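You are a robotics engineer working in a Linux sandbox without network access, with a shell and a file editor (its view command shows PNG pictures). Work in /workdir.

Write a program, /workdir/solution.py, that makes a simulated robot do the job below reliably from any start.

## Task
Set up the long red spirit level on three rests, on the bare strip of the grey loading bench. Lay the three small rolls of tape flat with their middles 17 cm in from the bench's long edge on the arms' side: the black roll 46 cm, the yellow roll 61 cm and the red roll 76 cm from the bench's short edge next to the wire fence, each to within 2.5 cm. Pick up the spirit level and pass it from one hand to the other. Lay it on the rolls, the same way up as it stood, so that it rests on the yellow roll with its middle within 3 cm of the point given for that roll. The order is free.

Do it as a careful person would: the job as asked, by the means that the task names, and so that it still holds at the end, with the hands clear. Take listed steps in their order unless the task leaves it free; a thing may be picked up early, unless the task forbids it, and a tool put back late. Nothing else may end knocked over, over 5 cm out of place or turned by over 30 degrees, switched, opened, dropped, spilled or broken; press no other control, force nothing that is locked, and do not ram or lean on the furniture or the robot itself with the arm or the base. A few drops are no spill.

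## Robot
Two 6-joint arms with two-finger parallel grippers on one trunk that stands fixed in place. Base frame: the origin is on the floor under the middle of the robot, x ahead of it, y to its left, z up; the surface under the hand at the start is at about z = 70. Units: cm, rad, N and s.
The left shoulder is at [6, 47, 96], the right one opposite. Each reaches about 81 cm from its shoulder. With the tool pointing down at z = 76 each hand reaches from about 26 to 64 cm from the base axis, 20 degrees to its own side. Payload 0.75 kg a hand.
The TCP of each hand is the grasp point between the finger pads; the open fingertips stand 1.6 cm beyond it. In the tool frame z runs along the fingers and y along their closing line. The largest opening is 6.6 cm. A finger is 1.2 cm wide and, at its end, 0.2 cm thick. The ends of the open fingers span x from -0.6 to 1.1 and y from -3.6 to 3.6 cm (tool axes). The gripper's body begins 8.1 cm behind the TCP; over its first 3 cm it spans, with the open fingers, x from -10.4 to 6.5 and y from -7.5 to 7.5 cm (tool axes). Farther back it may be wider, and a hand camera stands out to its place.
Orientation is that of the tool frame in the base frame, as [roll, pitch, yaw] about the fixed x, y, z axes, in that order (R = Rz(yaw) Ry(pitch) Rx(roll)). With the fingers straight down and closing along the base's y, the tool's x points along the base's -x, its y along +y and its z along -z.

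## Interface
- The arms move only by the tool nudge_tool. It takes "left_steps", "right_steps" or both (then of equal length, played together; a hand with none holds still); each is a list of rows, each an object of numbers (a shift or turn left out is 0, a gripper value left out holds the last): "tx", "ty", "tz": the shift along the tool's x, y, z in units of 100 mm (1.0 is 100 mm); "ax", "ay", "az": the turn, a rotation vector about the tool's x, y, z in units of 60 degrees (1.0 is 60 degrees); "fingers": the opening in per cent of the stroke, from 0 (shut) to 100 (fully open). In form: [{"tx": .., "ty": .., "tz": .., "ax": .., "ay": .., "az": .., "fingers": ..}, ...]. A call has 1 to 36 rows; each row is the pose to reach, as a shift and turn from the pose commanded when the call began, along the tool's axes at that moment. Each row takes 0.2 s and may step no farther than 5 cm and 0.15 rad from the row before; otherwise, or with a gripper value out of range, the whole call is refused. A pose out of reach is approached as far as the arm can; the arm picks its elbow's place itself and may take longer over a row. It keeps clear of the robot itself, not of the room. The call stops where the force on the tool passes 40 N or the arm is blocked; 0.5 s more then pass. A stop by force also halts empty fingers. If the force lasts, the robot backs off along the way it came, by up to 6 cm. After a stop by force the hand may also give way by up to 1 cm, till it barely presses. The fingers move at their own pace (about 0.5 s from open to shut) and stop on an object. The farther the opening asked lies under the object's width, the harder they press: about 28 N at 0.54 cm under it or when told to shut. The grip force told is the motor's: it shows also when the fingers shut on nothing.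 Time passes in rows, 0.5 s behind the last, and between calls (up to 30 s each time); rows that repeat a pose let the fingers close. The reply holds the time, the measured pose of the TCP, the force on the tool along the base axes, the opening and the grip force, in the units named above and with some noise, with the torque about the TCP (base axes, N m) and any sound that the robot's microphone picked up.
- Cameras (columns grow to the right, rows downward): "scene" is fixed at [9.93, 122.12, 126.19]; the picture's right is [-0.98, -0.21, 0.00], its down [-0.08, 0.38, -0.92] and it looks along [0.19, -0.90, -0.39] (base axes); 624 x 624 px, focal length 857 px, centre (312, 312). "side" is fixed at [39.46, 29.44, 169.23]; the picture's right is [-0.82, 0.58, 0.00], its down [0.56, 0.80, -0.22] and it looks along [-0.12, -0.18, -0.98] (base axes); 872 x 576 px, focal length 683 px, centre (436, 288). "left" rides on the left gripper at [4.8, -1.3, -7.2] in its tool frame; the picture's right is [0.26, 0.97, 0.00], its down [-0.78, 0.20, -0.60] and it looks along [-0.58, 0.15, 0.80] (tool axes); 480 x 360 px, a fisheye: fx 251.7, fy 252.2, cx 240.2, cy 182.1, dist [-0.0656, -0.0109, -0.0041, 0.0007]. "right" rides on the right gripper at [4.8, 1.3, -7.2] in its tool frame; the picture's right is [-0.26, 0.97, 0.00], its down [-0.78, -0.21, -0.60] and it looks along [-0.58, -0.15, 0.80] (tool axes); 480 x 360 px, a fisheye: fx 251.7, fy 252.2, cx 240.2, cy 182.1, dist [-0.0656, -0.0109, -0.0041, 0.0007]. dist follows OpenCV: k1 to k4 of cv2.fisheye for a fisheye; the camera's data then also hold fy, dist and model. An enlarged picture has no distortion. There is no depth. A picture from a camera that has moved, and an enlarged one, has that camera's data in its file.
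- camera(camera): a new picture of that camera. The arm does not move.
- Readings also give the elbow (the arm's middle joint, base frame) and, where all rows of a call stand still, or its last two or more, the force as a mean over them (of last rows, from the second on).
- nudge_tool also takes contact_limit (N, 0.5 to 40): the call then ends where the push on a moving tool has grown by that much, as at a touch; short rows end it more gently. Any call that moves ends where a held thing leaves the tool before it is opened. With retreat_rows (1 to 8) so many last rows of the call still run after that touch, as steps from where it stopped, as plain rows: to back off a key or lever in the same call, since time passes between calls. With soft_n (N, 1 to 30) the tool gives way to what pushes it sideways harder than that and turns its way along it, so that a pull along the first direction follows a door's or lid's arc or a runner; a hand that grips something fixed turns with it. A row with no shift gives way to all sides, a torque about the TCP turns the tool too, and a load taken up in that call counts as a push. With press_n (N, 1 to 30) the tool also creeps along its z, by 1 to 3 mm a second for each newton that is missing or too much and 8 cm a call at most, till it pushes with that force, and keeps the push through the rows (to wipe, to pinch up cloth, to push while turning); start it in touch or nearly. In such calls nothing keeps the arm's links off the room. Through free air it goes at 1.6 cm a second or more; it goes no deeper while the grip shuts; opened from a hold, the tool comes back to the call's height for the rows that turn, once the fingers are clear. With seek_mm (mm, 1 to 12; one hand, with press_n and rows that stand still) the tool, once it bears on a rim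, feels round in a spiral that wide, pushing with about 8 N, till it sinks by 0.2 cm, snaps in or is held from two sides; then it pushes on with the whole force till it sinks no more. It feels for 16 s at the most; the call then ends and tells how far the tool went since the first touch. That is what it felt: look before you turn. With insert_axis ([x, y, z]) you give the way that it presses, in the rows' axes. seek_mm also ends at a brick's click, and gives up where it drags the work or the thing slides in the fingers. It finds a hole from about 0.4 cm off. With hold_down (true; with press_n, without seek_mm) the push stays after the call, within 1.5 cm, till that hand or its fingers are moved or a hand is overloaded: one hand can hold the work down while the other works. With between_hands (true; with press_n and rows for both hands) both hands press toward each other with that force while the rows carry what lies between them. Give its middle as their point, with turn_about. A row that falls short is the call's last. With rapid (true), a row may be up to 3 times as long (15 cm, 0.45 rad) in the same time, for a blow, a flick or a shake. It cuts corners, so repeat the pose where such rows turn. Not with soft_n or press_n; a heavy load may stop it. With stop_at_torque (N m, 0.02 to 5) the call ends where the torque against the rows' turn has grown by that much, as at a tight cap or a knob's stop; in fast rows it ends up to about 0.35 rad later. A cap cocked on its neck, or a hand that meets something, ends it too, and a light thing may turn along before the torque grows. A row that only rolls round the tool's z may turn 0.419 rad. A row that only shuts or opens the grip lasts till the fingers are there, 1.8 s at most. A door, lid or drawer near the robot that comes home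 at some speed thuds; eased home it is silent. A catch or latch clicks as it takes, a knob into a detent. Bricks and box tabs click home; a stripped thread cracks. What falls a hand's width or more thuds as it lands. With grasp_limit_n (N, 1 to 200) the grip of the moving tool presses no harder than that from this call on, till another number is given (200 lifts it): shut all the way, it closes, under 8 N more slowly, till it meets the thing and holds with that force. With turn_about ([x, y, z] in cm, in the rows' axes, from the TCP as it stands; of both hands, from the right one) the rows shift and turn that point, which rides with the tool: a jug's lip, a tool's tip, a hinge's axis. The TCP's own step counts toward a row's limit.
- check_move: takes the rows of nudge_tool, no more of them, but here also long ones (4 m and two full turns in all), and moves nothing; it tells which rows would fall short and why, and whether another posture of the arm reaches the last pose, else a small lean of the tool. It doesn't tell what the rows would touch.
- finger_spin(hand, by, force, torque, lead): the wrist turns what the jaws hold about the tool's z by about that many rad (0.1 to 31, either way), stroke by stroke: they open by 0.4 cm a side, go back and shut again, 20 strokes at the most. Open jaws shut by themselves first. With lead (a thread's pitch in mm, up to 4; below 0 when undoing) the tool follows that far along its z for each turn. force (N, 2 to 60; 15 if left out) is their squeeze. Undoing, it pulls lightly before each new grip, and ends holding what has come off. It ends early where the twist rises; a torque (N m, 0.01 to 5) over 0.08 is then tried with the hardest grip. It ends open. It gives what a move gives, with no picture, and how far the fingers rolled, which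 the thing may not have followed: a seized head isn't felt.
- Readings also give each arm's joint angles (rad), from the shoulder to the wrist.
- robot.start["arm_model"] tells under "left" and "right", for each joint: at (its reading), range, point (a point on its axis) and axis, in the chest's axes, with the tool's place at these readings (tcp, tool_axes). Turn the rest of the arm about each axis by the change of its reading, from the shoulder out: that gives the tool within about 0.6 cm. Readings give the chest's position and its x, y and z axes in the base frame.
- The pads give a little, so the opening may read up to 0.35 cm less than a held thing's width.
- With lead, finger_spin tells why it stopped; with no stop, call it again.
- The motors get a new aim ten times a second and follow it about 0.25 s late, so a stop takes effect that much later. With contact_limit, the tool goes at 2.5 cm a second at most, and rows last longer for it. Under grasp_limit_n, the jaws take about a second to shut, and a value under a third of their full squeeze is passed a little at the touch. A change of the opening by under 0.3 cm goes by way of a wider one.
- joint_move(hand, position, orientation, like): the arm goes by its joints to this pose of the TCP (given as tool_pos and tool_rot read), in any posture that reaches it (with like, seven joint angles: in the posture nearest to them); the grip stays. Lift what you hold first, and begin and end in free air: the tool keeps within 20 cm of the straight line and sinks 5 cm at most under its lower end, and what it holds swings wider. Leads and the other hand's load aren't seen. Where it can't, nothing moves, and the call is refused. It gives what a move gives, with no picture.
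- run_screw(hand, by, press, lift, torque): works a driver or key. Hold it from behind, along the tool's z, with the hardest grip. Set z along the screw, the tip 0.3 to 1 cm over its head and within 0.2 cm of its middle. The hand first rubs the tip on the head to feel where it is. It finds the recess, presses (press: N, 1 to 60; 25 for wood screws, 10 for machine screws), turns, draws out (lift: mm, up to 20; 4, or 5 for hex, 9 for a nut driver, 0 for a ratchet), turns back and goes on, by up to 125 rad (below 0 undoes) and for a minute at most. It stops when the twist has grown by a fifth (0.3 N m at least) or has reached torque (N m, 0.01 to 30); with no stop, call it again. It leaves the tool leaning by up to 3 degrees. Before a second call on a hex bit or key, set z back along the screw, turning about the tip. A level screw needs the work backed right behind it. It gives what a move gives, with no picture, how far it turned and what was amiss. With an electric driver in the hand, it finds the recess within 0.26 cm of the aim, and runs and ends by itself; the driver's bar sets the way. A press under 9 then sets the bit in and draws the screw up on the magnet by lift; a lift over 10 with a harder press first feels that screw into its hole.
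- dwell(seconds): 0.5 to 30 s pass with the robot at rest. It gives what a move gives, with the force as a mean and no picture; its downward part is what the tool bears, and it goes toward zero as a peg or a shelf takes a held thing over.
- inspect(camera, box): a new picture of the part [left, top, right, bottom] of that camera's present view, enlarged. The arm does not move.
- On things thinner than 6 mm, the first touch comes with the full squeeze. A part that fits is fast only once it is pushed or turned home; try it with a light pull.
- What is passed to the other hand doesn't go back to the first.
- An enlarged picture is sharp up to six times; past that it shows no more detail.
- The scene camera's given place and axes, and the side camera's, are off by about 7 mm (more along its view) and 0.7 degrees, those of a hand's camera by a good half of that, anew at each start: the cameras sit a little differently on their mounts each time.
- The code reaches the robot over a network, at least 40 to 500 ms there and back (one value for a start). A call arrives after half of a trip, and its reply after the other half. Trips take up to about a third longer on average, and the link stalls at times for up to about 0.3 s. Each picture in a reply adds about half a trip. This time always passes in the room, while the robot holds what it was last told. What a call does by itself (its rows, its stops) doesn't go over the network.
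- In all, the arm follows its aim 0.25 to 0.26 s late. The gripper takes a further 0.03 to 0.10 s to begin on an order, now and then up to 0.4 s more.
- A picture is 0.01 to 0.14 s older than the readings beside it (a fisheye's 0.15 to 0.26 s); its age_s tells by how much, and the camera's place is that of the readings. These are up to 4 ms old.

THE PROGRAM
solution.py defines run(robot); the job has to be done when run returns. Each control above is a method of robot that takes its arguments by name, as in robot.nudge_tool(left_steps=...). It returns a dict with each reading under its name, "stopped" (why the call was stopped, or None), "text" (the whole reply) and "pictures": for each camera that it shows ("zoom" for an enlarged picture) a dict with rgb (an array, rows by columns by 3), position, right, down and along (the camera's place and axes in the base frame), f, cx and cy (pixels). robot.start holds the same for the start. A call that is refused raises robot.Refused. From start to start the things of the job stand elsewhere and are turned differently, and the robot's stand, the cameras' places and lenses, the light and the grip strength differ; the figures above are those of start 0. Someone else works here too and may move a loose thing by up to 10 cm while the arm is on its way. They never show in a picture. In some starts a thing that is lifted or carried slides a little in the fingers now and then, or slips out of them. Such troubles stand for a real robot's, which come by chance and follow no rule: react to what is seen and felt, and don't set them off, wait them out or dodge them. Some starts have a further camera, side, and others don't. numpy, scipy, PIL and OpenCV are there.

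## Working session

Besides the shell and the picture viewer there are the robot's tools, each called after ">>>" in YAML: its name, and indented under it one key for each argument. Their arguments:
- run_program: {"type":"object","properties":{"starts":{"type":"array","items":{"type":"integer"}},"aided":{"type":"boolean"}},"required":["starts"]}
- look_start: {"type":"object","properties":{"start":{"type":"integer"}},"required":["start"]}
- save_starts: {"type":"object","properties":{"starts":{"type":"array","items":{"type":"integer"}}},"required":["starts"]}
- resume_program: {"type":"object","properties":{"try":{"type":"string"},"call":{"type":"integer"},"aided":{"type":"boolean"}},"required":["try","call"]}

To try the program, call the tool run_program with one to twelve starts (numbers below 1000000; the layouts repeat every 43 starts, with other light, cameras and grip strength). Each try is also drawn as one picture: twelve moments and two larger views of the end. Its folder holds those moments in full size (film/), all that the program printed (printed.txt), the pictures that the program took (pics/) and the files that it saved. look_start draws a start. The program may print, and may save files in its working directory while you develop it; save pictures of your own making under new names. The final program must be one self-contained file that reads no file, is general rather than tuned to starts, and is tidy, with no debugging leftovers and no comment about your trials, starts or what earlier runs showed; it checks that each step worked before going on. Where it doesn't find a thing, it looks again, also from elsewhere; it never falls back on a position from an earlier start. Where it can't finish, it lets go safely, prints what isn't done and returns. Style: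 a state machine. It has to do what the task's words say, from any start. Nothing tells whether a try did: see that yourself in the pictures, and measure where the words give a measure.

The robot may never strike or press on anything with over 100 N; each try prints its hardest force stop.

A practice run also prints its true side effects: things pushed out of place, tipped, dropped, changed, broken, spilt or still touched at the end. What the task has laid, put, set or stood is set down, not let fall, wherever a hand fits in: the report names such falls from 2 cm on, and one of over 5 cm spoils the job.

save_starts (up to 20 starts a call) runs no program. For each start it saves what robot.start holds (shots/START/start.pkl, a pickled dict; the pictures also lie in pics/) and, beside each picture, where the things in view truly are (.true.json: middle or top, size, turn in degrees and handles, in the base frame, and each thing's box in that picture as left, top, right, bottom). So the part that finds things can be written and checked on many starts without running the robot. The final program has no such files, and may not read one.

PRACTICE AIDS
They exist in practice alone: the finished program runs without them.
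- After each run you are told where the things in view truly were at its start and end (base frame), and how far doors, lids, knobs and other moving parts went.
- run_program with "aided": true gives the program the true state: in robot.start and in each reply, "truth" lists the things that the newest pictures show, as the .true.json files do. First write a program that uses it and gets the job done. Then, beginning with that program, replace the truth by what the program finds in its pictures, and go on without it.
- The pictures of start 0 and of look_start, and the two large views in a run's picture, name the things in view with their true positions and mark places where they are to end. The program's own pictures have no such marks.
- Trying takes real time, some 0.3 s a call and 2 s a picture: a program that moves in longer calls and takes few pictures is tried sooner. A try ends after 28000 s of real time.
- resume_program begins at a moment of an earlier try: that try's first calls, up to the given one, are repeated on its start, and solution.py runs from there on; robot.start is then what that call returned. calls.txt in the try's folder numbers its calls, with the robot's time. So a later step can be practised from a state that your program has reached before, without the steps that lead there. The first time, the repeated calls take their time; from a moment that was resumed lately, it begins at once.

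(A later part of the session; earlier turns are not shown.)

```bash
cd /workdir && md5sum solution.py && cat src/p1_head.py src/p3_arm.py
```

```text
82d3c240d7639040e357872006a2ad3a  solution.py
"""Lay three rolls of tape in a row on the bench, pass the spirit level from hand to hand and rest it on them.

Units are cm and rad, in the robot's base frame. The hand cameras find the things and the bench's
edges, and the same pictures calibrate the arms' joint offsets. The job itself is a state machine (Job).
"""
import contextlib
import enum
import itertools
import math
from collections import namedtuple

import cv2
import numpy as np
from scipy.spatial import KDTree
from scipy.spatial.transform import Rotation

# The task's measures: from the bench's edge on the arms' side, and from its edge at the fence (to the right).
GOAL_INSET = 17.0
GOAL_ALONG = {"black": 46.0, "yellow": 61.0, "red": 76.0}
ROLLS, LEVEL = tuple(GOAL_ALONG), "level"

# Sizes of the things.
BENCH_TOP, BENCH_LENGTH, STRIP_DEPTH = 70.0, 122.0, 30.0
TRAY_TOP, CELLS_INSET, CELLS_TOP = 80.0, 34.5, 95.5
PLATE_FRONT, PLATE_TOP = 16.5, 83.0
ROLL_RADIUS, ROLL_HOLE, ROLL_HEIGHT = 3.1, 1.7, 1.9
LEVEL_HALF = np.array([22.5, 1.1, 2.6])
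LEVEL_RED, LEVEL_NOTCH = 21.65, 2.35

# The gripper. Finger points are (x, distance out from the pad, z) in the tool frame.
FULL_OPENING, TIP, WRIST = 6.6, 1.6, -20.0
HAND_BOXES = (([-3.0, -7.5, -11.0], [3.0, 7.5, -8.1]),  # the fingers' rail
              ([-11.5, -2.6, -15.0], [-3.0, 2.6, -8.8]),  # the bracket on its front
              ([3.0, -2.6, -9.5], [6.8, 2.6, -7.6]),  # the camera
              ([3.5, -2.6, -7.6], [5.8, 2.6, -6.2]),  # its lens
              ([-3.5, -3.5, -23.0], [3.5, 3.5, -11.0]))  # the wrist
FINGER_HULL = np.array([[x, y, z] for z, xs, ys in ((TIP, (-0.3, 0.85), (0.0, 0.3)), (-3.5, (-2.3, 2.4), (0.2, 2.4)),
                                                    (-8.0, (-3.0, 3.0), (0.3, 2.6))) for x in xs for y in ys])
FINGER_EDGES = (([-0.17, 0.0, TIP], [0.8, 0.0, TIP], [0.0, -1.0, 0.3]),
                ([-0.17, 0.0, TIP], [-1.04, 0.23, -0.9], [-1.0, -1.0, 0.0]),
                ([0.8, 0.22, TIP], [1.31, 1.29, -0.9], [1.0, 1.0, 0.5]))

UP = np.array([0.0, 0.0, 1.0])
Pose = namedtuple("Pose", "pos axes")


# ---------------------------------------------------------------- geometry

def turn(vector):
    """The rotation matrix of a rotation vector."""
    return cv2.Rodrigues(np.asarray(vector, float))[0]


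def turn_of(matrix):
    """The rotation vector of a rotation matrix."""
    return Rotation.from_matrix(matrix).as_rotvec()


def compose(outer, inner):
    return Pose(outer.pos + outer.axes @ inner.pos, outer.axes @ inner.axes)


def inverse(pose):
    return Pose(-pose.axes.T @ pose.pos, pose.axes.T)


def place(pose, points):
    """Points given in a pose's own frame, in the outer frame."""
    return np.asarray(points, float) @ pose.axes.T + pose.pos


def within(pose, points):
    """Points of the outer frame, in a pose's own frame."""
    return (np.asarray(points, float) - pose.pos) @ pose.axes


def shifted(pose, shift):
    return Pose(pose.pos + shift, pose.axes)


def backed(tool, distance):
    return shifted(tool, -distance * tool.axes[:, 2])


def blend(first, second, part):
    return Pose(first.pos + part * (second.pos - first.pos),
                first.axes @ turn(part * turn_of(first.axes.T @ second.axes)))


def flat_pose(x, y, z, yaw=0.0):
    return Pose(np.array([x, y, z], float), turn(yaw * UP))


def yaw_of(pose):
    return math.atan2(pose.axes[1, 0], pose.axes[0, 0])


def tipped(pose, angle):
    """A pose turned about its own x."""
    return Pose(pose.pos, pose.axes @ turn([angle, 0.0, 0.0]))


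def tip_of(pose):
    """How far a pose is turned about its own x, to the nearest quarter turn."""
    return round(math.atan2(pose.axes[2, 1], pose.axes[2, 2]) / (math.pi / 2)) * math.pi / 2


def effort(first, second):
    """The length of the way between two poses, with a turn counted like a shift."""
    return max(np.linalg.norm(second.pos - first.pos), 30.0 * np.linalg.norm(turn_of(first.axes.T @ second.axes)))


def tool_axes(heading, lean):
    """Fingers down, leaning forward toward a heading; the hand camera looks that way."""
    return turn(heading * UP) @ turn([0.0, -lean, 0.0]) @ np.diag([-1.0, 1.0, -1.0])


def unit(vectors):
    return vectors / np.maximum(np.linalg.norm(vectors, axis=-1, keepdims=True), 1e-9)


def apart(first, second):
    """Distance in the horizontal plane."""
    return float(np.hypot(first[0] - second[0], first[1] - second[1]))


def ramp(values, low, high):
    return np.clip((values - low) / (high - low), 0.0, 1.0)


def box_points(low, high, step):
    """A grid of points that fills a box."""
    lines = [np.linspace(a, b, max(2, round((b - a) / step) + 1)) for a, b in zip(low, high)]
    return np.array(list(itertools.product(*lines)))


def finger_points(points, opening, side):
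    return (np.asarray(points, float) + [0.0, opening / 2, 0.0]) * [1.0, side, 1.0]


# ---------------------------------------------------------------- arms

JOINTS = [0, 1, 3, 4, 5, 6]
# Friction and weight make a joint lag. By this much its command leads while it turns backward, and forward:
# in any posture, more for each cm that the hand is out from the shoulder, and more again with the level in hand.
LEAD = np.array([[-0.003, 0.002, -0.011, -0.003, -0.004, -0.003], [0.003, 0.01, 0.003, 0.003, 0.004, 0.003]])
LEAD_PER_CM = np.array([[0.0, -7.4e-4, 0.0, 0.0, 0.0, 0.0], [0.0, -1.4e-4, 0.0, 0.0, 0.0, 0.0]])
LOADED_LEAD_PER_CM = np.array([[0.0, -2.6e-4, -7e-5, 0.0, 0.0, 0.0], [0.0, -1.6e-4, -9e-5, 0.0, 0.0, 0.0]])
SAG_PER_CM = np.array([0.0, -2e-4, -7e-5, 0.0, 0.0, 0.0])  # the lead at the start, and after a stop
STRETCHED = 4.5  # with less reach to spare, friction under load reads as a force great enough to stop the arm
MAX_ROWS, MAX_ROW_SHIFT, MAX_ROW_TURN = 36, 4.7, 0.135


class Trouble(Exception):
    """A step didn't work."""


class Overload(Trouble):
    """The robot stopped a move for the force on the tool."""


class Arm:
    """One arm: its kinematics, its last readings and the errors that the pictures showed in them."""

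    def __init__(self, start, name):
        model, chest = start["arm_model"][name], np.array(start["chest position"], float)
        left, _, right = np.linalg.svd(np.array(model["tool_axes"], float).T)
        self.name, self.side = name, 1.0 if name == "left" else -1.0
        self.zero, self.limits = np.array(model["at"])[JOINTS], np.array(model["range"])[JOINTS]
        self.points, self.hinges = np.array(model["point"])[JOINTS] + chest, unit(np.array(model["axis"])[JOINTS])
        self.home = Pose(np.array(model["tcp"]) + chest, left @ right)
        self.errors = np.zeros(12)  # six joint offsets, the shift of the arm's foot, the turn of its camera
        self.finger_shifts = []
        self.loaded = False  # whether it bears the level
        self.read(start)
        self.command = self.resting_command()  # the commanded pose, as joint angles

    def read(self, reply):
        tool = Pose(np.array(reply[self.name + "_tool_pos"], float),
                    Rotation.from_euler("xyz", reply[self.name + "_tool_rot"]).as_matrix())
        joints = np.array(reply[self.name + "_joint angles"], float)[JOINTS]
        refined = self.solve_chain(tool, joints)
        self.joints = joints if refined is None or np.abs(refined - joints).max() > 0.01 else refined
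        self.opening = float(reply[self.name + "_width"])

    def chain(self, joints):
        """The tool's pose at these joint angles, and a point on each joint's axis and its direction."""
        link, points, hinges = Pose(np.zeros(3), np.eye(3)), [], []
        for point, hinge, angle in zip(self.points, self.hinges, joints - self.zero):
            points.append(place(link, point))
            hinges.append(link.axes @ hinge)
            rotation = turn(hinge * angle)
            link = compose(link, Pose(point - rotation @ point, rotation))
        return compose(link, self.home), np.array(points), np.array(hinges)

    def solve_chain(self, goal, joints):
        lever = 20.0
        for _ in range(30):
            tool, points, hinges = self.chain(joints)
            miss = np.r_[goal.pos - tool.pos, lever * turn_of(goal.axes @ tool.axes.T)]
            if np.linalg.norm(miss) < 0.005:
                return joints
            slopes = np.vstack([np.cross(hinges, tool.pos - points).T, lever * hinges.T])
            step = np.linalg.solve(slopes.T @ slopes + 0.3 * np.eye(6), slopes.T @ miss)
            joints = np.clip(joints + step * min(1.0, 0.5 / np.abs(step).max()), *self.limits.T)
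        return None

    def solve(self, goal, seed):
        """The joint readings at which the tool truly is at a pose, or None."""
        joints = self.solve_chain(shifted(goal, -self.errors[6:9]), seed + self.errors[:6])
        return None if joints is None else joints - self.errors[:6]

    def solve_near(self, goal, seed):
        """The joint readings for a pose, or for one a little nearer to the shoulder if that is out of reach."""
        inward = unit((self.points[1] - goal.pos) * [1.0, 1.0, 0.0])
        for distance in (0.0, 0.5, 1.0, 2.0):
            joints = self.solve(shifted(goal, distance * inward), seed)
            if joints is not None:
                return joints
        raise Trouble(f"the {self.name} hand can't reach its way")

    def tool_at(self, joints):
        return shifted(self.chain(joints + self.errors[:6])[0], self.errors[6:9])

    @property
    def tool(self):
        """Where the tool truly is."""
        return self.tool_at(self.joints)

    def camera(self, joints, mount):
        """The camera's true pose, and its shift and turn for each of the errors."""
        tool, points, hinges = self.chain(joints + self.errors[:6])
        tip, rotation = TIP * UP, turn(self.errors[9:])
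        shift = np.median(self.finger_shifts, axis=0) if self.finger_shifts else np.zeros(3)
        pose = compose(tool, Pose(tip + rotation @ (mount.pos - shift - tip), rotation @ mount.axes))
        turns = np.vstack([hinges, np.zeros((3, 3)), tool.axes.T])
        shifts = np.vstack([np.cross(hinges, pose.pos - points), np.eye(3),
                            np.cross(tool.axes.T, pose.pos - place(tool, tip))])
        return shifted(pose, self.errors[6:9]), shifts, turns

    def spare_reach(self, goal):
        """How much farther the arm could stretch from a pose."""
        span = np.linalg.norm(self.points[2] - self.points[1]) + np.linalg.norm(self.points[4] - self.points[2])
        return span - np.linalg.norm(place(goal, WRIST * UP) - self.points[1]) - 1.2

    def posture(self, goal):
        """Joint readings for a pose with the elbow up and room to move in every joint, or None."""
        if self.spare_reach(goal) < 0.0:
            return None
        joints = self.solve(goal, self.zero)
        if joints is None or joints[4] < 0.3 or np.min(np.abs(joints[:, None] - self.limits)) < 0.04:
            return None
        return joints

    def reach(self, joints):
        return apart(self.chain(joints)[0].pos, self.points[1])

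    def leads(self, joints, load):
        return LEAD + self.reach(joints) * (LEAD_PER_CM + load * LOADED_LEAD_PER_CM)

    def resting_command(self):
        return self.joints + self.reach(self.joints) * SAG_PER_CM

    def idle_command(self):
        """The command under which the arm neither moves nor presses, also when its load comes or goes."""
        return self.joints + self.leads(self.joints, 0.5 * self.loaded).mean(axis=0)

    def commands(self, waypoints, speed, press=False):
        """Commands that lead the tool through the waypoints in straight lines. With press, any excess lead is kept."""
        poses, last = [], self.tool
        for goal in waypoints:
            spare = min(self.spare_reach(last), self.spare_reach(goal)) if self.loaded else math.inf
            pace = min(speed, 1.2 + 1.2 * max(spare - STRETCHED + 1.5, 0.0))
            count = max(1, math.ceil(effort(last, goal) / (0.2 * pace)))
            poses += [blend(last, goal, (index + 1) / count) for index in range(count)]
            last = goal
        if len(poses) > 1:
            poses = [blend(self.tool, poses[0], 0.4), *poses[:-1], blend(poses[-2], poses[-1], 0.67), poses[-1]]
        joints, lead = self.joints, np.clip(self.command - self.joints, *self.leads(self.joints, self.loaded))
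        excess, commands = press * (self.command - joints - lead), []
        for pose in poses:
            reached = self.solve_near(pose, joints)
            joints, lead = reached, np.clip(lead + 8.0 * (reached - joints), *self.leads(reached, self.loaded))
            commands.append(joints + lead + excess)
        return commands

    def thickened(self, commands):
        """Some commands, with more put in wherever a step is too long for one row."""
        result = []
        for before, after in zip([self.command] + commands, commands):
            step = compose(inverse(self.chain(before)[0]), self.chain(after)[0])
            parts = max(np.linalg.norm(step.pos) / MAX_ROW_SHIFT, np.linalg.norm(turn_of(step.axes)) / MAX_ROW_TURN, 1.0)
            result += list(np.linspace(before, after, math.ceil(parts) + 1)[1:])
        return result

    def row(self, command, opening):
        step = compose(inverse(self.chain(self.command)[0]), self.chain(command)[0])
        values = np.r_[step.pos / 10.0, turn_of(step.axes) / math.radians(60.0)]
        row = dict(zip(("tx", "ty", "tz", "ax", "ay", "az"), values.tolist()))
        if opening is not None:
            row["fingers"] = float(np.clip(100.0 * opening / FULL_OPENING, 0.0, 100.0))
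        return row


class Body:
    """The robot's two arms and its cameras."""

    def __init__(self, robot):
        self.robot = robot
        self.left, self.right = self.arms = [Arm(robot.start, name) for name in ("left", "right")]

    def other(self, arm):
        return self.left if arm is self.right else self.right

    def call(self, control, **arguments):
        try:
            reply = getattr(self.robot, control)(**arguments)
        except self.robot.Refused as refusal:
            raise Trouble(f"{control} was refused: {refusal}") from refusal
        if "left_tool_pos" in reply:
            for arm in self.arms:
                arm.read(reply)
        return reply

    def nudge(self, commands, openings):
        """Plays one command and opening per row. Raises Trouble where the robot stops."""
        rows = {arm.name + "_steps": list(map(arm.row, commands[arm], openings)) for arm in commands}
        stopped = self.call("nudge_tool", **rows)["stopped"]
        for arm in commands:
            arm.command = arm.resting_command() if stopped else commands[arm][-1]
        if stopped:
            raise (Overload if "force" in stopped else Trouble)(stopped)

    def play(self, plans, opening=None):
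        """Plays each arm's commands side by side, and holds the last for one more row."""
        plans = {arm: arm.thickened(plan) for arm, plan in plans.items()}
        count = max(map(len, plans.values())) + 1
        plans = {arm: plan + plan[-1:] * (count - len(plan)) for arm, plan in plans.items()}
        for first in range(0, count, MAX_ROWS):
            self.nudge({arm: plan[first:first + MAX_ROWS] for arm, plan in plans.items()}, [opening] * MAX_ROWS)

    def move(self, arm, waypoints, speed, opening=None, press=False):
        """Leads an arm through waypoints at a speed in cm/s. Near full stretch friction alone may stop it; it then goes on."""
        for tries_left in (2, 1, 0):
            legs = list(zip([arm.tool] + waypoints, waypoints))
            try:
                return self.play({arm: arm.commands(waypoints, speed, press)}, opening)
            except Overload:
                if not tries_left or press or arm.spare_reach(arm.tool) > STRETCHED + 1.0:
                    raise
            waypoints = waypoints[np.argmin([effort(a, arm.tool) + effort(arm.tool, b) - effort(a, b) for a, b in legs]):]

    def settle(self, arm, goal, tolerance):
        """Takes up what is left of the way to a pose, without pressing hard. Gives the distance that remains."""
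        misses = [np.linalg.norm(arm.tool.pos - goal.pos)]
        with contextlib.suppress(Overload):
            while misses[-1] > tolerance and len(misses) < 5 and sum(misses[1:]) < 1.2:
                self.move(arm, [goal], 5.0, press=True)
                misses.append(np.linalg.norm(arm.tool.pos - goal.pos))
        return np.linalg.norm(arm.tool.pos - goal.pos)

    def relax(self, arm):
        self.play({arm: [arm.idle_command()]})

    def fingers(self, arm, *openings):
        """Moves the fingers through some openings, with the arm at rest."""
        self.nudge({arm: [arm.command] * (len(openings) + 1)}, openings + openings[-1:])

    def picture(self, camera):
        self.call("dwell", seconds=0.5)
        return View(self.call("camera", camera=camera)["pictures"][camera])
```

```bash
cd /workdir && cat src/p5_plan.py src/p6_job.py
```

```text
# ---------------------------------------------------------------- planning

HOVER = 8.0  # how far back from a grip the hand stops to look
PINCH_OPENING, CLASP_OPENING = 3.6, 5.2
PASS_HEIGHT = BENCH_TOP + 4.5 + LEVEL_HALF[2]  # of the level's middle
# Places for the pass, over the rolls or else well clear of them: inset, part of the way from the robot's middle to the goal.
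MEETINGS = (*itertools.product((GOAL_INSET, GOAL_INSET - 1.5), (0.0, 0.25, 0.5)), (9.0, 0.0), (6.0, 0.0), (3.0, 0.0))
# Grips on the level, best first: distance from its middle, lean, height of the fingertips over its axis.
# Farther from the middle, its weight would turn it in the fingers.
CLASPS = ((2.7, 0.48, -0.45), (3.4, 0.48, -0.45), (2.7, 0.35, -0.45), (3.4, 0.57, 0.5), (4.1, 0.48, -0.45), (4.1, 0.57, 0.5))
TURNING_CLASPS = ((2.9, 0.0, -0.45), (2.9, 0.15, -0.45))
PINCH_LEANS = (-0.2, 0.0, 0.1, 0.25, 0.35, 0.45, 0.55, 0.65)
ROOMY, TIGHT = 1.6, 0.4  # distances from other things: all that is wanted, and the least that will do
HAND_POINTS = np.vstack([box_points(low, high, 2.5) for low, high in HAND_BOXES])
FINGER_POINTS = np.vstack([*np.linspace(FINGER_HULL[:4], FINGER_HULL[4:8], 6),
                           *np.linspace(FINGER_HULL[4:8], FINGER_HULL[8:], 4)])
LEVEL_POINTS = box_points(-LEVEL_HALF, LEVEL_HALF, 2.0)

# A thing's way in one hand, from one pose to another. The grip is the tool's pose in the thing's frame.
Move = namedtuple("Move", "thing arm grip start goal")


def best_of(options):
    """The best of some pairs of a merit and a choice; its choice is None if none of them will do."""
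    return max((option for option in options if option[0] > -math.inf), key=lambda option: option[0], default=(-math.inf, None))


def hand_points(opening):
    return np.vstack([HAND_POINTS, finger_points(FINGER_POINTS, opening, -1), finger_points(FINGER_POINTS, opening, 1)])


def outside(*excesses):
    """The least distance of some points from a body, given how far they lie beyond each of its faces."""
    excess = np.array(excesses)
    return float(np.min(np.linalg.norm(np.maximum(excess, 0.0), axis=0) + np.minimum(excess.max(axis=0), 0.0)))


def pinch(side, lean):
    """A grip on a roll's wall, with one finger in the hole."""
    axes = tool_axes(0.0, lean)
    return Pose(1.6 * UP - axes @ [0.25, side * 2.3, TIP - 1.0 / math.cos(lean)], axes)


def clasps(arm, level, half):
    """Grips from above on the level at a pose, beside its vial on one half. The hand leans to its own side.

    A level that isn't upright has to be turned about its length. The hand may then also face the other way
    and lean less, which lets its wrist swing toward the robot.
    """
    tip = tip_of(level) if rests(level) else 0.0
    styles = [(*style, 1.0) for style in CLASPS] + ([] if upright(level) else [(*style, -1.0) for style in TURNING_CLASPS])
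    grips = []
    for offset, lean, height, facing in styles:
        axes = tool_axes(math.pi / 2 * (1.0 - facing * arm.side), -facing * lean)
        fingertips = np.array([half * (offset + 0.5), 0.0, -0.45] if tip else [half * offset, 0.0, height])
        grips.append(compose(tipped(flat_pose(0.0, 0.0, 0.0), -tip), Pose(fingertips - axes @ [0.3, 0.0, TIP], axes)))
    return grips


def rests(pose):
    """Whether a thing's pose is one on the bench or the rolls, not in the air."""
    return pose.pos[2] < PASS_HEIGHT - 2.1


def upright(pose):
    return pose.axes[2, 2] > 0.98


def opening_for(thing, pose):
    """How far the fingers open to go round a thing."""
    return PINCH_OPENING if thing != LEVEL else FULL_OPENING if tip_of(pose) else CLASP_OPENING


def glide(first, last):
    """Poses up to the last one, on which the wrist goes straight and the hand never turns through its back."""
    ends = first, last
    headings = [math.atan2(-pose.axes[0, 1], pose.axes[1, 1]) for pose in ends]
    wrists = [Pose(place(pose, WRIST * UP), turn(-heading * UP) @ pose.axes) for pose, heading in zip(ends, headings)]
    count = math.ceil(max(effort(first, last), 30.0 * abs(headings[1] - headings[0]), 0.1) / 3.5)
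    poses = []
    for part in np.arange(1, count + 1) / count:
        wrist = blend(*wrists, part)
        axes = turn(np.interp(part, (0, 1), headings) * UP) @ wrist.axes
        height = np.interp(part, (0, 1), (first.pos[2], last.pos[2]))
        poses.append(Pose(np.r_[(wrist.pos - WRIST * axes[:, 2])[:2], height], axes))
    return poses


class Planner:
    """Chooses grips and ways that the arms can reach and that keep clear of everything else."""

    def __init__(self, body, scene):
        self.body, self.scene = body, scene

    def gap(self, points, without=()):
        """The least distance of some points from the furniture and the things, some of these left out."""
        inset, height = within(self.scene.bench, points)[:, 0], points[:, 2]
        gaps = [outside(STRIP_DEPTH - inset, height - TRAY_TOP), outside(CELLS_INSET - inset, height - CELLS_TOP),
                outside(points[:, 0] - PLATE_FRONT, height - PLATE_TOP)]
        for thing in ROLLS + (LEVEL,):
            pose = None if thing in without else self.scene.pose(thing) or self.scene.last_known.get(thing)
            if pose and thing == LEVEL:
                gaps.append(outside(*(np.abs(within(pose, points)) - LEVEL_HALF).T))
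            elif pose:
                gaps.append(outside(np.hypot(*(points - pose.pos).T[:2]) - ROLL_RADIUS, height - BENCH_TOP - ROLL_HEIGHT))
        return min(gaps)

    def merit(self, arm, tool, opening, without):
        """How well a pose suits taking or leaving a thing, with the way to it; minus infinity if not at all.

        Near full stretch the joints' friction reads as a great force, which may stop the arm.
        """
        spare = arm.spare_reach(tool)
        if spare < 0.0:
            return -math.inf
        hand = hand_points(opening)
        gap = self.gap(np.vstack([place(tool, hand), place(backed(tool, HOVER / 2), hand),
                                  place(backed(tool, HOVER), hand_points(FULL_OPENING))]), without)
        cloth = np.hypot(*(CLOTH_GRID[self.scene.cloth] - tool.pos).T[:2]).min(initial=3.5)
        return 2.0 * min(gap, ROOMY) + 0.8 * cloth - 2.3 * math.exp(-spare / 2.0) if gap > TIGHT else -math.inf

    def pick_merit(self, move):
        return self.merit(move.arm, compose(move.start, move.grip), opening_for(move.thing, move.start), (move.thing,))

    def best_turn(self, arm, grip, spot, without):
        """The best way round a roll for a grip on it: its merit, and the roll's frame turned that way."""
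        outward = math.atan2(*(spot - arm.points[1])[1::-1])
        options = []
        for swing in np.arange(-1.6, 1.7, 0.2):
            frame = flat_pose(*spot, outward + swing)
            options.append((self.merit(arm, compose(frame, grip), PINCH_OPENING, without) - 0.3 * swing ** 2, frame))
        for merit, frame in sorted(options, key=lambda option: -option[0])[:4]:
            tool = compose(frame, grip)
            if merit > -math.inf and arm.posture(tool) is not None and arm.posture(backed(tool, HOVER)) is not None:
                return merit, frame
        return -math.inf, None

    def roll_move(self, colour, goal):
        """The best move that takes a roll to a pose, and its merit; the move is None if there is none."""
        best, without = (-math.inf, None), (colour,)
        if self.gap(place(goal, ROLL_POINTS), without) < 2 * TIGHT:
            return best
        for arm, side, lean in itertools.product(self.body.arms, (-1, 1), PINCH_LEANS):
            grip = pinch(side, lean)
            taking, start = self.best_turn(arm, grip, self.scene.pose(colour).pos, without)
            leaving, end = self.best_turn(arm, grip, goal.pos, without) if start else (-math.inf, None)
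            merit = taking + leaving - 6.0 * (lean - 0.05) ** 2
            if merit > best[0]:
                best = merit, Move(colour, arm, grip, start, end)
        return best

    def direct_move(self, colours):
        """The best move that takes one of some rolls straight to its place, or None."""
        return best_of(self.roll_move(colour, self.scene.goal(colour)) for colour in colours)[1]

    def in_the_way(self, colour, pose):
        """Whether a roll at a pose would hinder the laying of another."""
        return any(apart(pose.pos, self.scene.goal(other).pos) < 3 * ROLL_RADIUS for other in ROLLS if other != colour)

    def staging_move(self, colours):
        """A move that brings a roll off another's place, or nearer to its own for the other hand; or None."""
        shifts = sorted(itertools.product((-9.0, -6.0, -3.0, 0.0), np.arange(-24.0, 25.0, 3.0)), key=np.linalg.norm)
        hinders = {colour: self.in_the_way(colour, self.scene.pose(colour)) for colour in colours}
        for colour in sorted(colours, key=lambda colour: (not hinders[colour], colour != "yellow")):
            goal = self.scene.goal(colour)
            limit = math.inf if hinders[colour] else apart(self.scene.pose(colour).pos, goal.pos) - 2.0
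            for shift in shifts:
                spot = compose(goal, flat_pose(*shift, 0.0))
                if 0.0 < np.linalg.norm(shift) < limit and not self.in_the_way(colour, spot):
                    move = self.roll_move(colour, spot)[1]
                    if move:
                        return move
        return None

    def clasp_merit(self, arm, tool):
        merit = self.merit(arm, tool, CLASP_OPENING, (LEVEL,))
        feasible = merit > -math.inf and all(arm.posture(backed(tool, distance)) is not None for distance in (0.0, HOVER))
        return merit if feasible else -math.inf

    def level_moves(self, arm, start, goals, half=None):
        """A hand's moves of the level from a pose to any of some others, with their merits. Earlier ones count more.

        It grips the half of the level on its own side, unless another is given. A stretched arm can lower
        the level and take it farther out, but hardly lift it or draw it in.
        """
        lifts = rests(start) or not upright(start)
        for rank, grip in enumerate(clasps(arm, start, half or arm.side)):
            tool = compose(start, grip)
            if lifts and arm.spare_reach(tool) < STRETCHED - 2.0:
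                continue
            taking = (4.0 if lifts else 1.0) * self.clasp_merit(arm, tool)
            for order, goal in enumerate(goals if taking > -math.inf else ()):
                end = compose(goal, grip)
                drawn = min(STRETCHED + 1.0, math.inf if lifts else arm.spare_reach(end)) - arm.spare_reach(tool)
                merit = taking + self.clasp_merit(arm, end) - (3.0 if lifts else 1.5) * max(drawn, 0.0) - 0.2 * rank - 0.3 * order
                yield merit, Move(LEVEL, arm, grip, start, goal)

    def laying_moves(self, arm, start):
        """A hand's moves of the level onto the rolls, a little to its own side if that spares its reach.

        One that it has to turn upright may also be stood on the bench first, to be gripped anew.
        """
        goals = [compose(self.scene.goal(LEVEL), flat_pose(arm.side * shift, 0.4 * shift, 0.0)) for shift in (0.0, 0.7, 1.4)]
        if not upright(start):
            goals.append(shifted(self.meeting(8.0), (BENCH_TOP + LEVEL_HALF[2] - PASS_HEIGHT) * UP))
        return self.level_moves(arm, start, goals)

    def meeting(self, inset, part=0.0):
        """A pose of the level in the air before the robot's middle, or a part of the way along toward its place."""
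        along = np.interp(part, (0, 1), (within(self.scene.bench, np.zeros(3))[1], GOAL_ALONG["yellow"]))
        return compose(self.scene.bench, flat_pose(inset, along, PASS_HEIGHT - BENCH_TOP, math.pi / 2))

    def passing_move(self, givers):
        """The best move that holds the level out for the other hand, if possible just over the rolls; or None.

        One that lies on its side is turned partly upright, so that the other hand can take it by its top.
        """
        tip = tip_of(self.scene.level)
        options = []
        for giver, spot, part in itertools.product(givers, MEETINGS, (0.25, 0.38, 0.5, 0.62, 0.75) if tip else (0.0,)):
            giving, move = best_of(self.level_moves(giver, self.scene.level, [tipped(self.meeting(*spot), part * tip)]))
            if move:
                laying = best_of(self.laying_moves(self.body.other(giver), move.goal))[0]
                options.append((giving + laying + 0.4 * spot[0] - 2.0 * abs(part - 0.5), move))
        return best_of(options)[1]

    def taking_move(self, taker, level):
        """The move that takes the level from the other hand to the rolls, with room between the hands."""
        holding = KDTree(place(self.body.other(taker).tool, hand_points(CLASP_OPENING)))
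        move = best_of((merit, move) for merit, move in self.laying_moves(taker, level)
                       if holding.query(place(compose(level, move.grip), hand_points(CLASP_OPENING)))[0].min() > ROOMY)[1]
        if move is None:
            raise Trouble(f"the {taker.name} hand can't take the level where it is held out")
        return move

    def clearing_spots(self, arm):
        """Free places for the level at the front of the bench, best first, and on a hand's own side if possible."""
        tip = tip_of(self.scene.level)
        down = (BENCH_TOP + LEVEL_HALF[1 if tip else 2] - PASS_HEIGHT) * UP
        spots = [tipped(shifted(self.meeting(inset), down + arm.side * shift * self.scene.bench.axes[:, 1]), tip)
                 for inset in (6.0, 4.0) for shift in (6.0, 12.0, 0.0, 18.0, -6.0, -12.0, -18.0)]
        gaps = [min(self.gap(place(spot, LEVEL_POINTS), (LEVEL,)), 4.0) for spot in spots]
        return [spots[index] for index in np.argsort(np.negative(gaps), kind="stable")
                if gaps[index] > ROOMY and effort(spots[index], self.scene.level) > 2.0]

    def clearing_move(self, arms):
        """A move that puts the level out of the rolls' way, and where its hand can easily lift it again; or None."""
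        return best_of((merit + best_of(self.laying_moves(self.body.other(arm), self.meeting(9.0)))[0], move)
                       for arm, half in itertools.product(arms, (1.0, -1.0))
                       for merit, move in [best_of(self.level_moves(arm, self.scene.level, self.clearing_spots(arm), half))])[1]

    def route(self, arm, goal, points, heights, without=()):
        """A short way to a pose for points that ride with the tool, which keeps above the lowest height that will do."""
        start, best = arm.tool, (math.inf, None)
        for height, detour in itertools.product(heights, (0.0, -5.0, 5.0, -10.0, 10.0)):
            cost = height + 0.2 * abs(detour)
            if cost >= best[0]:
                continue
            first, last = (shifted(pose, max(height - pose.pos[2], 0.0) * UP) for pose in (start, goal))
            way = [first] + glide(first, last)
            bulge = np.sin(np.linspace(0.0, math.pi, len(way)))
            way = [shifted(pose, detour * part * self.scene.bench.axes[:, 0]) for pose, part in zip(way, bulge)]
< truncated lines 265-304 >
...ot)
        self.scene = Scene(self.body)
        self.planner = Planner(self.body, self.scene)
        self.move = None  # the move under way
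        self.holding = False  # whether its hand has the thing
        self.giver = None  # the hand that first picked up the level
        self.passed = False
        self.checked = False  # whether everything has been seen anew since the last move
        self.surveys = self.choices = self.troubles = 0
        self.recoveries = 0  # tries at the recovery under way

    def run(self):
        states = {State.SURVEY: self.survey, State.CHOOSE: self.choose, State.FIND: self.find, State.PICK: self.pick,
                  State.CARRY: self.carry, State.PASS: self.hand_over, State.LAY: self.lay, State.CHECK: self.check,
                  State.RECOVER: self.recover, State.FINISH: self.finish}
        state = State.SURVEY
        while state is not State.END:
            try:
                state = states[state]()
            except (Trouble, ValueError, cv2.error) as trouble:  # the last two: a picture that can't be worked out
                print(f"{state.name}: {trouble}")
                self.troubles += 1
                state = State.END if state is State.FINISH or self.recoveries > 8 else State.RECOVER
        undone = self.undone()
        print("Not done: " + "; ".join(undone) if undone else "Done: the level rests on the three rolls.")

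    # ---- states

    def survey(self):
        """Looks over the bench with both hands, and from a little elsewhere if its edges didn't show."""
        self.surveys += 1
        shots = list(self.scene.shots)
        for values in SURVEY:
            goals = {arm: shifted(survey_pose(arm, *values), (self.surveys - 1) * np.array([0.0, 3.0 * arm.side, 3.0]))
                     for arm in self.body.arms}
            self.body.play({arm: arm.commands(glide(arm.tool, goal), 20.0) for arm, goal in goals.items()}, FULL_OPENING)
            shots += [self.scene.shoot(arm) for arm in self.body.arms]
        self.scene.calibrate(shots)
        return State.CHOOSE

    def choose(self):
        """Decides what to do next from where things are."""
        self.choices += 1
        self.move = None
        if self.choices > MAX_CHOICES or self.troubles > MAX_TROUBLES:
            return State.FINISH
        if not self.bench_known():
            return State.SURVEY if self.surveys < 3 else State.FINISH
        if self.missing():
            return State.FIND
        if not self.undone():
            return State.FINISH if self.checked else State.CHECK
        astray = [colour for colour in ROLLS if not self.in_place(colour)]
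        self.move = self.move_for_rolls(astray) if astray else self.move_for_level()
        if self.move:
            return State.PICK
        if not self.checked:
            return State.CHECK
        print("No hand can make the next move.")
        return State.FINISH

    def find(self):
        """Looks for a thing from one place after another."""
        thing = self.missing()[0]
        for arm, pose in self.planner.lookouts(self.scene.last_known.get(thing, self.scene.goal(thing)).pos):
            self.bring(arm, pose)
            self.scene.look(arm)
            if self.scene.pose(thing):
                return State.CHOOSE
        return State.FINISH

    def pick(self):
        """Goes to the thing, makes sure that it is still there, and grips it."""
        thing, arm, grip, start, _ = self.move
        merit = self.planner.pick_merit(self.move)
        self.bring(arm, backed(compose(start, grip), HOVER))
        for distance in (3.5, 0.0) if thing == LEVEL else (0.0,):
            seen = self.scene.pose_in(self.scene.look(arm), thing)
            if seen is None:
                self.scene.forget(thing, start)
            else:
                self.move = self.move._replace(start=seen if thing == LEVEL else Pose(seen.pos, start.axes))
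            if (seen is None or effort(start, self.move.start) > 1.5 or self.missing()
                    or self.planner.pick_merit(self.move) < merit - 0.8):
                self.body.move(arm, [backed(compose(start, grip), HOVER)], 8.0)
                return State.CHOOSE
            self.approach(arm, backed(compose(self.move.start, grip), distance), opening_for(thing, start))
        self.checked = False
        self.scene.forget(thing, self.move.start)
        self.shut(arm, grip)
        self.holding = True
        if thing == LEVEL:
            self.giver = self.giver or arm
            self.scene.level_rests = list(itertools.product((BENCH_TOP, BENCH_TOP + ROLL_HEIGHT), (False, True)))
        return State.CARRY

    def carry(self):
        """Takes the thing, low over the bench, to the other hand or to just above its place."""
        thing, arm, grip, start, goal = self.move
        seated = self.scene.shoot(arm).view if thing == LEVEL and rests(start) else None
        way = self.lift(goal)
        if seated and level_likeness(seated, self.scene.shoot(arm).view, self.held_pose()) < 0.65:
            raise Trouble(f"the level has slid down in the {arm.name} hand")
        self.body.move(arm, way, 9.0)
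        self.confirm_grip(arm, grip)
        if rests(goal):
            return State.LAY
        self.body.settle(arm, compose(goal, grip), 0.5)
        return State.PASS

    def hand_over(self):
        """The other hand takes the level in the air, and the first lets go once it has."""
        giver = self.move.arm
        taker = self.body.other(giver)
        self.scene.forget(LEVEL, self.held_pose())
        self.travel(taker, backed(compose(self.held_pose(), self.planner.taking_move(taker, self.held_pose()).grip), HOVER))
        self.confirm_grip(giver, self.move.grip)
        level = self.scene.follow_level(taker, self.held_pose())
        if level is None or place(level, LEVEL_CORNERS)[:, 2].min() < BENCH_TOP + ROLL_HEIGHT:
            raise Trouble(f"the {taker.name} hand's camera doesn't show the level held out in the air")
        taking = self.planner.taking_move(taker, level)
        self.approach(taker, compose(level, taking.grip), CLASP_OPENING)
        self.confirm_grip(giver, self.move.grip)
        self.shut(taker, taking.grip)
        self.body.relax(taker)
        opening = opening_for(LEVEL, self.move.start)
        self.move, self.passed = taking, True
        self.let_go(giver, opening)
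        self.confirm_grip(taker, taking.grip)
        self.park(giver)
        return State.CARRY

    def lay(self):
        """Sets the thing down, lets go and looks where it is."""
        self.set_down(self.move.goal)
        self.scene.look(self.move.arm)
        return State.CHOOSE

    def check(self):
        """Has everything looked at once more."""
        for thing in ROLLS + (LEVEL,):
            self.scene.forget(thing, self.scene.pose(thing))
        self.checked = True
        return State.CHOOSE

    def recover(self):
        """Sets down what is still held and frees the hands, by a shorter way each time that this fails."""
        self.recoveries += 1
        if self.move:
            thing, arm, _, start, _ = self.move
            other = self.body.other(arm)
            if self.recoveries <= 2:
                if other.tool.pos[2] < BENCH_TOP + 13.0:
                    self.let_go(other, FULL_OPENING)
                self.park(other)
            if self.holding and arm.opening > 0.8 and self.recoveries <= 5:
                spot = self.refuge()
                if self.recoveries == 1:
                    self.body.move(arm, self.lift(spot), 9.0)
                self.set_down(shifted(self.held_pose(), (spot.pos - self.held_pose().pos) * UP))
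            else:
                self.scene.forget(thing, self.held_pose() if self.holding else start)
                self.holding = False
                self.let_go(arm, opening_for(thing, start))
            self.scene.look(arm)
        self.recoveries = 0
        return State.CHOOSE

    def finish(self):
        for arm in self.body.arms:
            self.park(arm)
        return State.END

    # ---- what is done, and what comes next

    def bench_known(self):
        edges = [index for shot in self.scene.shots for index in shot.edges]
        return 3 <= edges.count(0) < len(edges)

    def missing(self):
        return [thing for thing in (LEVEL,) + ROLLS if self.scene.pose(thing) is None]

    def in_place(self, thing):
        pose, goal = self.scene.pose(thing), self.scene.goal(thing)
        if pose is None:
            return False
        if thing == LEVEL:
            return (np.linalg.norm(pose.pos - goal.pos) < LEVEL_TOLERANCE and tip_of(pose) == 0.0
                    and len(self.scene.rolls_under(pose)) == len(ROLLS))
        return apart(pose.pos, goal.pos) < ROLL_TOLERANCE + 0.6 * self.passed

    def undone(self):
        names = {**{colour: f"the {colour} roll" for colour in ROLLS}, LEVEL: "the level"}
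        faults = [f"{name} {'is not in its place' if self.scene.pose(thing) else 'was not found'}"
                  for thing, name in names.items() if not self.in_place(thing)]
        return faults + ["the level has not been passed"] * (not self.passed)

    def level_hands(self):
        """The hands that may take up the level: it never goes back to the one that gave it away."""
        if self.giver is None:
            return self.body.arms
        return [self.body.other(self.giver) if self.passed else self.giver]

    def move_for_rolls(self, astray):
        """Straight to a roll's place if possible; else the level, or a roll, is moved to make that so."""
        move = self.planner.direct_move(astray)
        if move:
            return move
        level, clearing = self.scene.level, self.planner.clearing_move(self.level_hands())
        if clearing:
            self.scene.level = clearing.goal
            move = self.planner.direct_move(astray) and clearing
            self.scene.level = level
        at_front = within(self.scene.bench, place(level, LEVEL_CORNERS))[:, 0].max() < 10.0
        return move or self.planner.staging_move(astray) or (None if at_front else clearing)

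    def move_for_level(self):
        if not self.passed:
            return self.planner.passing_move(self.level_hands()) or self.planner.clearing_move(self.level_hands())
        if tip_of(self.scene.level):
            return None
        return best_of(self.planner.laying_moves(self.body.other(self.giver), self.scene.level))[1]

    # ---- steps that the states share

    def travel(self, arm, goal):
        heights = min(arm.tool.pos[2], goal.pos[2]) + np.array([0.0, 3.0, 6.0, 10.0, 15.0])
        way = self.planner.route(arm, goal, hand_points(FULL_OPENING), heights)
        self.body.move(arm, way + [goal], 20.0, FULL_OPENING)

    def park(self, arm):
        goal = survey_pose(arm, *PARKED)
        if arm.side * arm.tool.pos[1] < PARKED[1] - 4.0 or arm.tool.pos[2] < PARKED[2] - 6.0:
            self.travel(arm, goal)

    def bring(self, arm, goal):
        """Takes an empty hand to a pose, with the other one out of its way."""
        self.park(self.body.other(arm))
        self.travel(arm, goal)

    def approach(self, arm, goal, opening):
        """Goes in along the fingers, lining up once more shortly before the end."""
        for distance, tolerance in ((2.5, 0.3), (0.0, 0.2)):
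            if within(goal, arm.tool.pos)[2] < -distance - 1.5:
                self.body.move(arm, [backed(goal, distance)], 7.0, opening)
                if self.body.settle(arm, backed(goal, distance), tolerance) > 0.7:
                    raise Trouble(f"something is in the {arm.name} hand's way")

    def shut(self, arm, grip):
        self.body.fingers(arm, self.width_for(grip) + 0.7, 0.0)
        self.confirm_grip(arm, grip)
        arm.loaded = self.move.thing == LEVEL

    def width_for(self, grip):
        return 1.5 if self.move.thing != LEVEL else 2 * LEVEL_HALF[np.abs(grip.axes[:, 1]).argmax()]

    def confirm_grip(self, arm, grip):
        if abs(arm.opening - self.width_for(grip)) > 0.6:
            raise Trouble(f"the {arm.name} hand doesn't hold the thing: its fingers are {arm.opening:.1f} cm apart")

    def held_pose(self):
        return compose(self.move.arm.tool, inverse(self.move.grip))

    def refuge(self):
        """Where to put the held thing after trouble: at the end of its way if it is there, else at the beginning."""
        _, _, _, start, goal = self.move
        spot = goal if apart(self.held_pose().pos, goal.pos) < 2.5 else start
        if rests(spot):
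            return self.scene.off_the_edge(spot)
        tip = tip_of(start if rests(start) else goal)
        below = tipped(flat_pose(*spot.pos[:2], BENCH_TOP + LEVEL_HALF[1 if tip else 2], yaw_of(spot)), tip)
        return shifted(below, ROLL_HEIGHT * bool(self.scene.rolls_under(below)) * UP)

    def lift(self, goal):
        """Raises the held thing as its way to a pose asks. Gives the rest of the way, which ends over a pose of rest."""
        thing, arm, grip, _, _ = self.move
        load = within(grip, LEVEL_POINTS if thing == LEVEL else ROLL_POINTS)
        heights = np.array([PASS_HEIGHT, PASS_HEIGHT + 3.0] if thing == LEVEL else BENCH_TOP + np.array([2.3, 3.6, 7.0]))
        tool = compose(goal, grip)
        first, *way = self.planner.route(arm, tool, np.vstack([hand_points(arm.opening), load]),
                                         heights + tool.pos[2] - goal.pos[2], (thing,))
        if first.pos[2] > arm.tool.pos[2] + 0.8:
            first = self.scene.off_the_edge(first)
            if arm.spare_reach(arm.tool) < STRETCHED:
                first = shifted(first, 0.6 * unit((first.pos - arm.points[1]) * [1.0, 1.0, 0.0]))  # spares the elbow
            self.body.move(arm, [first], 5.0)
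            self.confirm_grip(arm, grip)
            self.body.settle(arm, first, 0.6)
        return way

    def set_down(self, goal):
        """Lowers the held thing until something stops it, and lets go."""
        thing, arm, grip, _, _ = self.move
        for depth in (-1.2, *np.arange(0.8 if thing == LEVEL else 0.5, 2.8, 0.6)):
            tool = shifted(compose(goal, grip), -depth * UP)
            self.body.move(arm, [tool], 4.0)
            if arm.tool.pos[2] > tool.pos[2] + (0.35 if depth > 0.0 else 0.8):
                break
            if depth < 0.0:
                self.body.settle(arm, tool, 0.35)
        self.scene.forget(thing, goal)
        self.holding = False
        self.let_go(arm, opening_for(thing, goal))

    def let_go(self, arm, opening):
        """Opens the fingers and draws them back the way they came."""
        self.body.relax(arm)
        arm.loaded = False
        self.body.fingers(arm, min(arm.opening + 0.6, opening), opening)
        self.body.move(arm, [backed(arm.tool, HOVER)], 7.0)
        self.body.fingers(arm, FULL_OPENING)


def run(robot):
    Job(robot).run()
```

```bash
cd /workdir && sed -n 262,310p <(cat src/p5_plan.py src/p6_job.py) ; cat /tmp/reach.py; cat dev/build.sh; ls dev; cat runs/024_start12109/printed.txt
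```

```text
            way = [first] + glide(first, last)
            bulge = np.sin(np.linspace(0.0, math.pi, len(way)))
            way = [shifted(pose, detour * part * self.scene.bench.axes[:, 0]) for pose, part in zip(way, bulge)]
            gaps = np.array([self.gap(place(pose, points), without) for pose in way])
            cost += 4.0 * np.sum(np.maximum(ROOMY - gaps, 0.0) ** 2)
            if cost < best[0] and gaps.min() > min(TIGHT, gaps[0] - 0.1) and min(map(arm.spare_reach, way)) > -0.8:
                best = cost, way
        if best[1] is None:
            raise Trouble(f"the {arm.name} hand has no free way")
        return best[1]

    def lookouts(self, spot):
        """Hands and poses for them from which to look for a thing: round a spot first, then all over the bench."""
        arms = sorted(self.body.arms, key=lambda arm: apart(arm.tool.pos, spot) + apart(arm.points[1], spot))
        near = [(arm, compose(flat_pose(*spot[:2], BENCH_TOP, -arm.side * heading),
                              Pose(np.array([-9.0, 0.0, 16.0]), tool_axes(0.0, 0.1))))
                for heading in (0.7, 1.5, 0.0) for arm in arms]
        wide = [(arm, survey_pose(arm, *values)) for arm in arms for values in SURVEY]
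        return [(arm, pose) for arm, pose in near + wide if arm.side * pose.pos[1] > -8.0
                and self.gap(place(pose, hand_points(FULL_OPENING))) > ROOMY and arm.posture(pose) is not None]


# ---------------------------------------------------------------- the job

# Poses of a hand, mirrored for the other: ahead, out to its side, height, heading toward the middle, lean.
SURVEY = ((34.0, 14.0, 92.0, 0.0, -0.2), (39.0, 14.0, 92.0, 0.6, 0.25), (39.0, 22.0, 92.0, 1.3, -0.4),
          (28.0, 22.0, 85.0, 0.6, 0.25), (28.0, 42.0, 85.0, 0.6, 0.0), (35.0, 40.0, 88.0, -0.5, -0.1))
PARKED = (30.0, 42.0, 92.0, 0.0, 0.0)
ROLL_TOLERANCE, LEVEL_TOLERANCE = 1.3, 2.4
MAX_CHOICES, MAX_TROUBLES = 40, 12

State = enum.Enum("State", "SURVEY CHOOSE FIND PICK CARRY PASS LAY CHECK RECOVER FINISH END")


def survey_pose(arm, ahead, out, height, heading, lean):
    return Pose(np.array([ahead, arm.side * out, height]), tool_axes(-arm.side * heading, lean))


class Job:
    """The state machine. Each state's method gives the next state; Trouble leads to RECOVER."""

    def __init__(self, robot):
        self.body = Body(robot)
        self.scene = Scene(self.body)
        self.planner = Planner(self.body, self.scene)
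        self.move = None  # the move under way
        self.holding = False  # whether its hand has the thing
        self.giver = None  # the hand that first picked up the level
        self.passed = False
import sys,json,pickle,glob
exec(''.join(open(f).read() for f in sorted(glob.glob('src/p[1-6]_*.py'))))
np.set_printoptions(precision=2,suppress=True,linewidth=200)
class R: pass
r=R(); r.start=pickle.load(open('shots/0/start.pkl','rb'))
job=Job(r); sc=job.scene; sc.bench=flat_pose(35,-61,70); arm=job.body.left
print(arm.points,arm.limits.T,np.linalg.norm(arm.points[2]-arm.points[1]),np.linalg.norm(arm.points[4]-arm.points[2]))
for x in (57,58.5,60,61.5):
  for lean in (0.65,0.75,0.85,0.95):
    spot=np.array([x,0,70.]); outward=math.atan2(*(spot-arm.points[1])[1::-1]); out=[]
    for s,swing in ((1,0),(-1,0),(1,0.2),(1,-0.2)):
        t=compose(flat_pose(*spot,outward+swing),pinch(s,lean)); q=arm.solve(t,arm.zero); qh=arm.solve(backed(t,HOVER),arm.zero)
        out.append('sp%.1f gap%.1f q %s h %s'%(arm.spare_reach(t),job.planner.gap(place(t,hand_points(3.6))),None if q is None else q[2:5].round(2),None if qh is None else qh[4].round(2)))
    print(x,lean,*out[:3],sep=' | ')
#!/bin/bash
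cd /workdir; cat src/p[1-6]_*.py > solution.py; for f in "$@"; do cat dev/$f.py >> solution.py; done
along.py
an1.py
an2.py
an3.py
an4.py
base.py
build.sh
calls.py
cov.py
cov2.py
e1.py
e2.py
e3.py
e4.py
e5.py
e6.py
e7.py
e8.py
fake.py
fing.py
fol.py
follows.py
force.py
fuzz.py
fuzz2.py
held.py
kin.py
lag.py
lag2.py
lay.py
layouts.json
mkviews.py
moved.py
ov.py
ov2.py
pics.py
piv.py
pnp.py
rec.py
replay.py
rests.py
rests2.py
rolls.py
score.py
sol_007.py
sol_009.py
sol_010.py
sub.py
surv.py
survall.py
t.py
trace.py
tv.py
vial.py
vial2.py
vis0.py
PICK: the right hand doesn't hold the thing: its fingers are 0.0 cm apart
No hand can make the next move.
Not done: the yellow roll is not in its place; the level is not in its place; the level has not been passed
```

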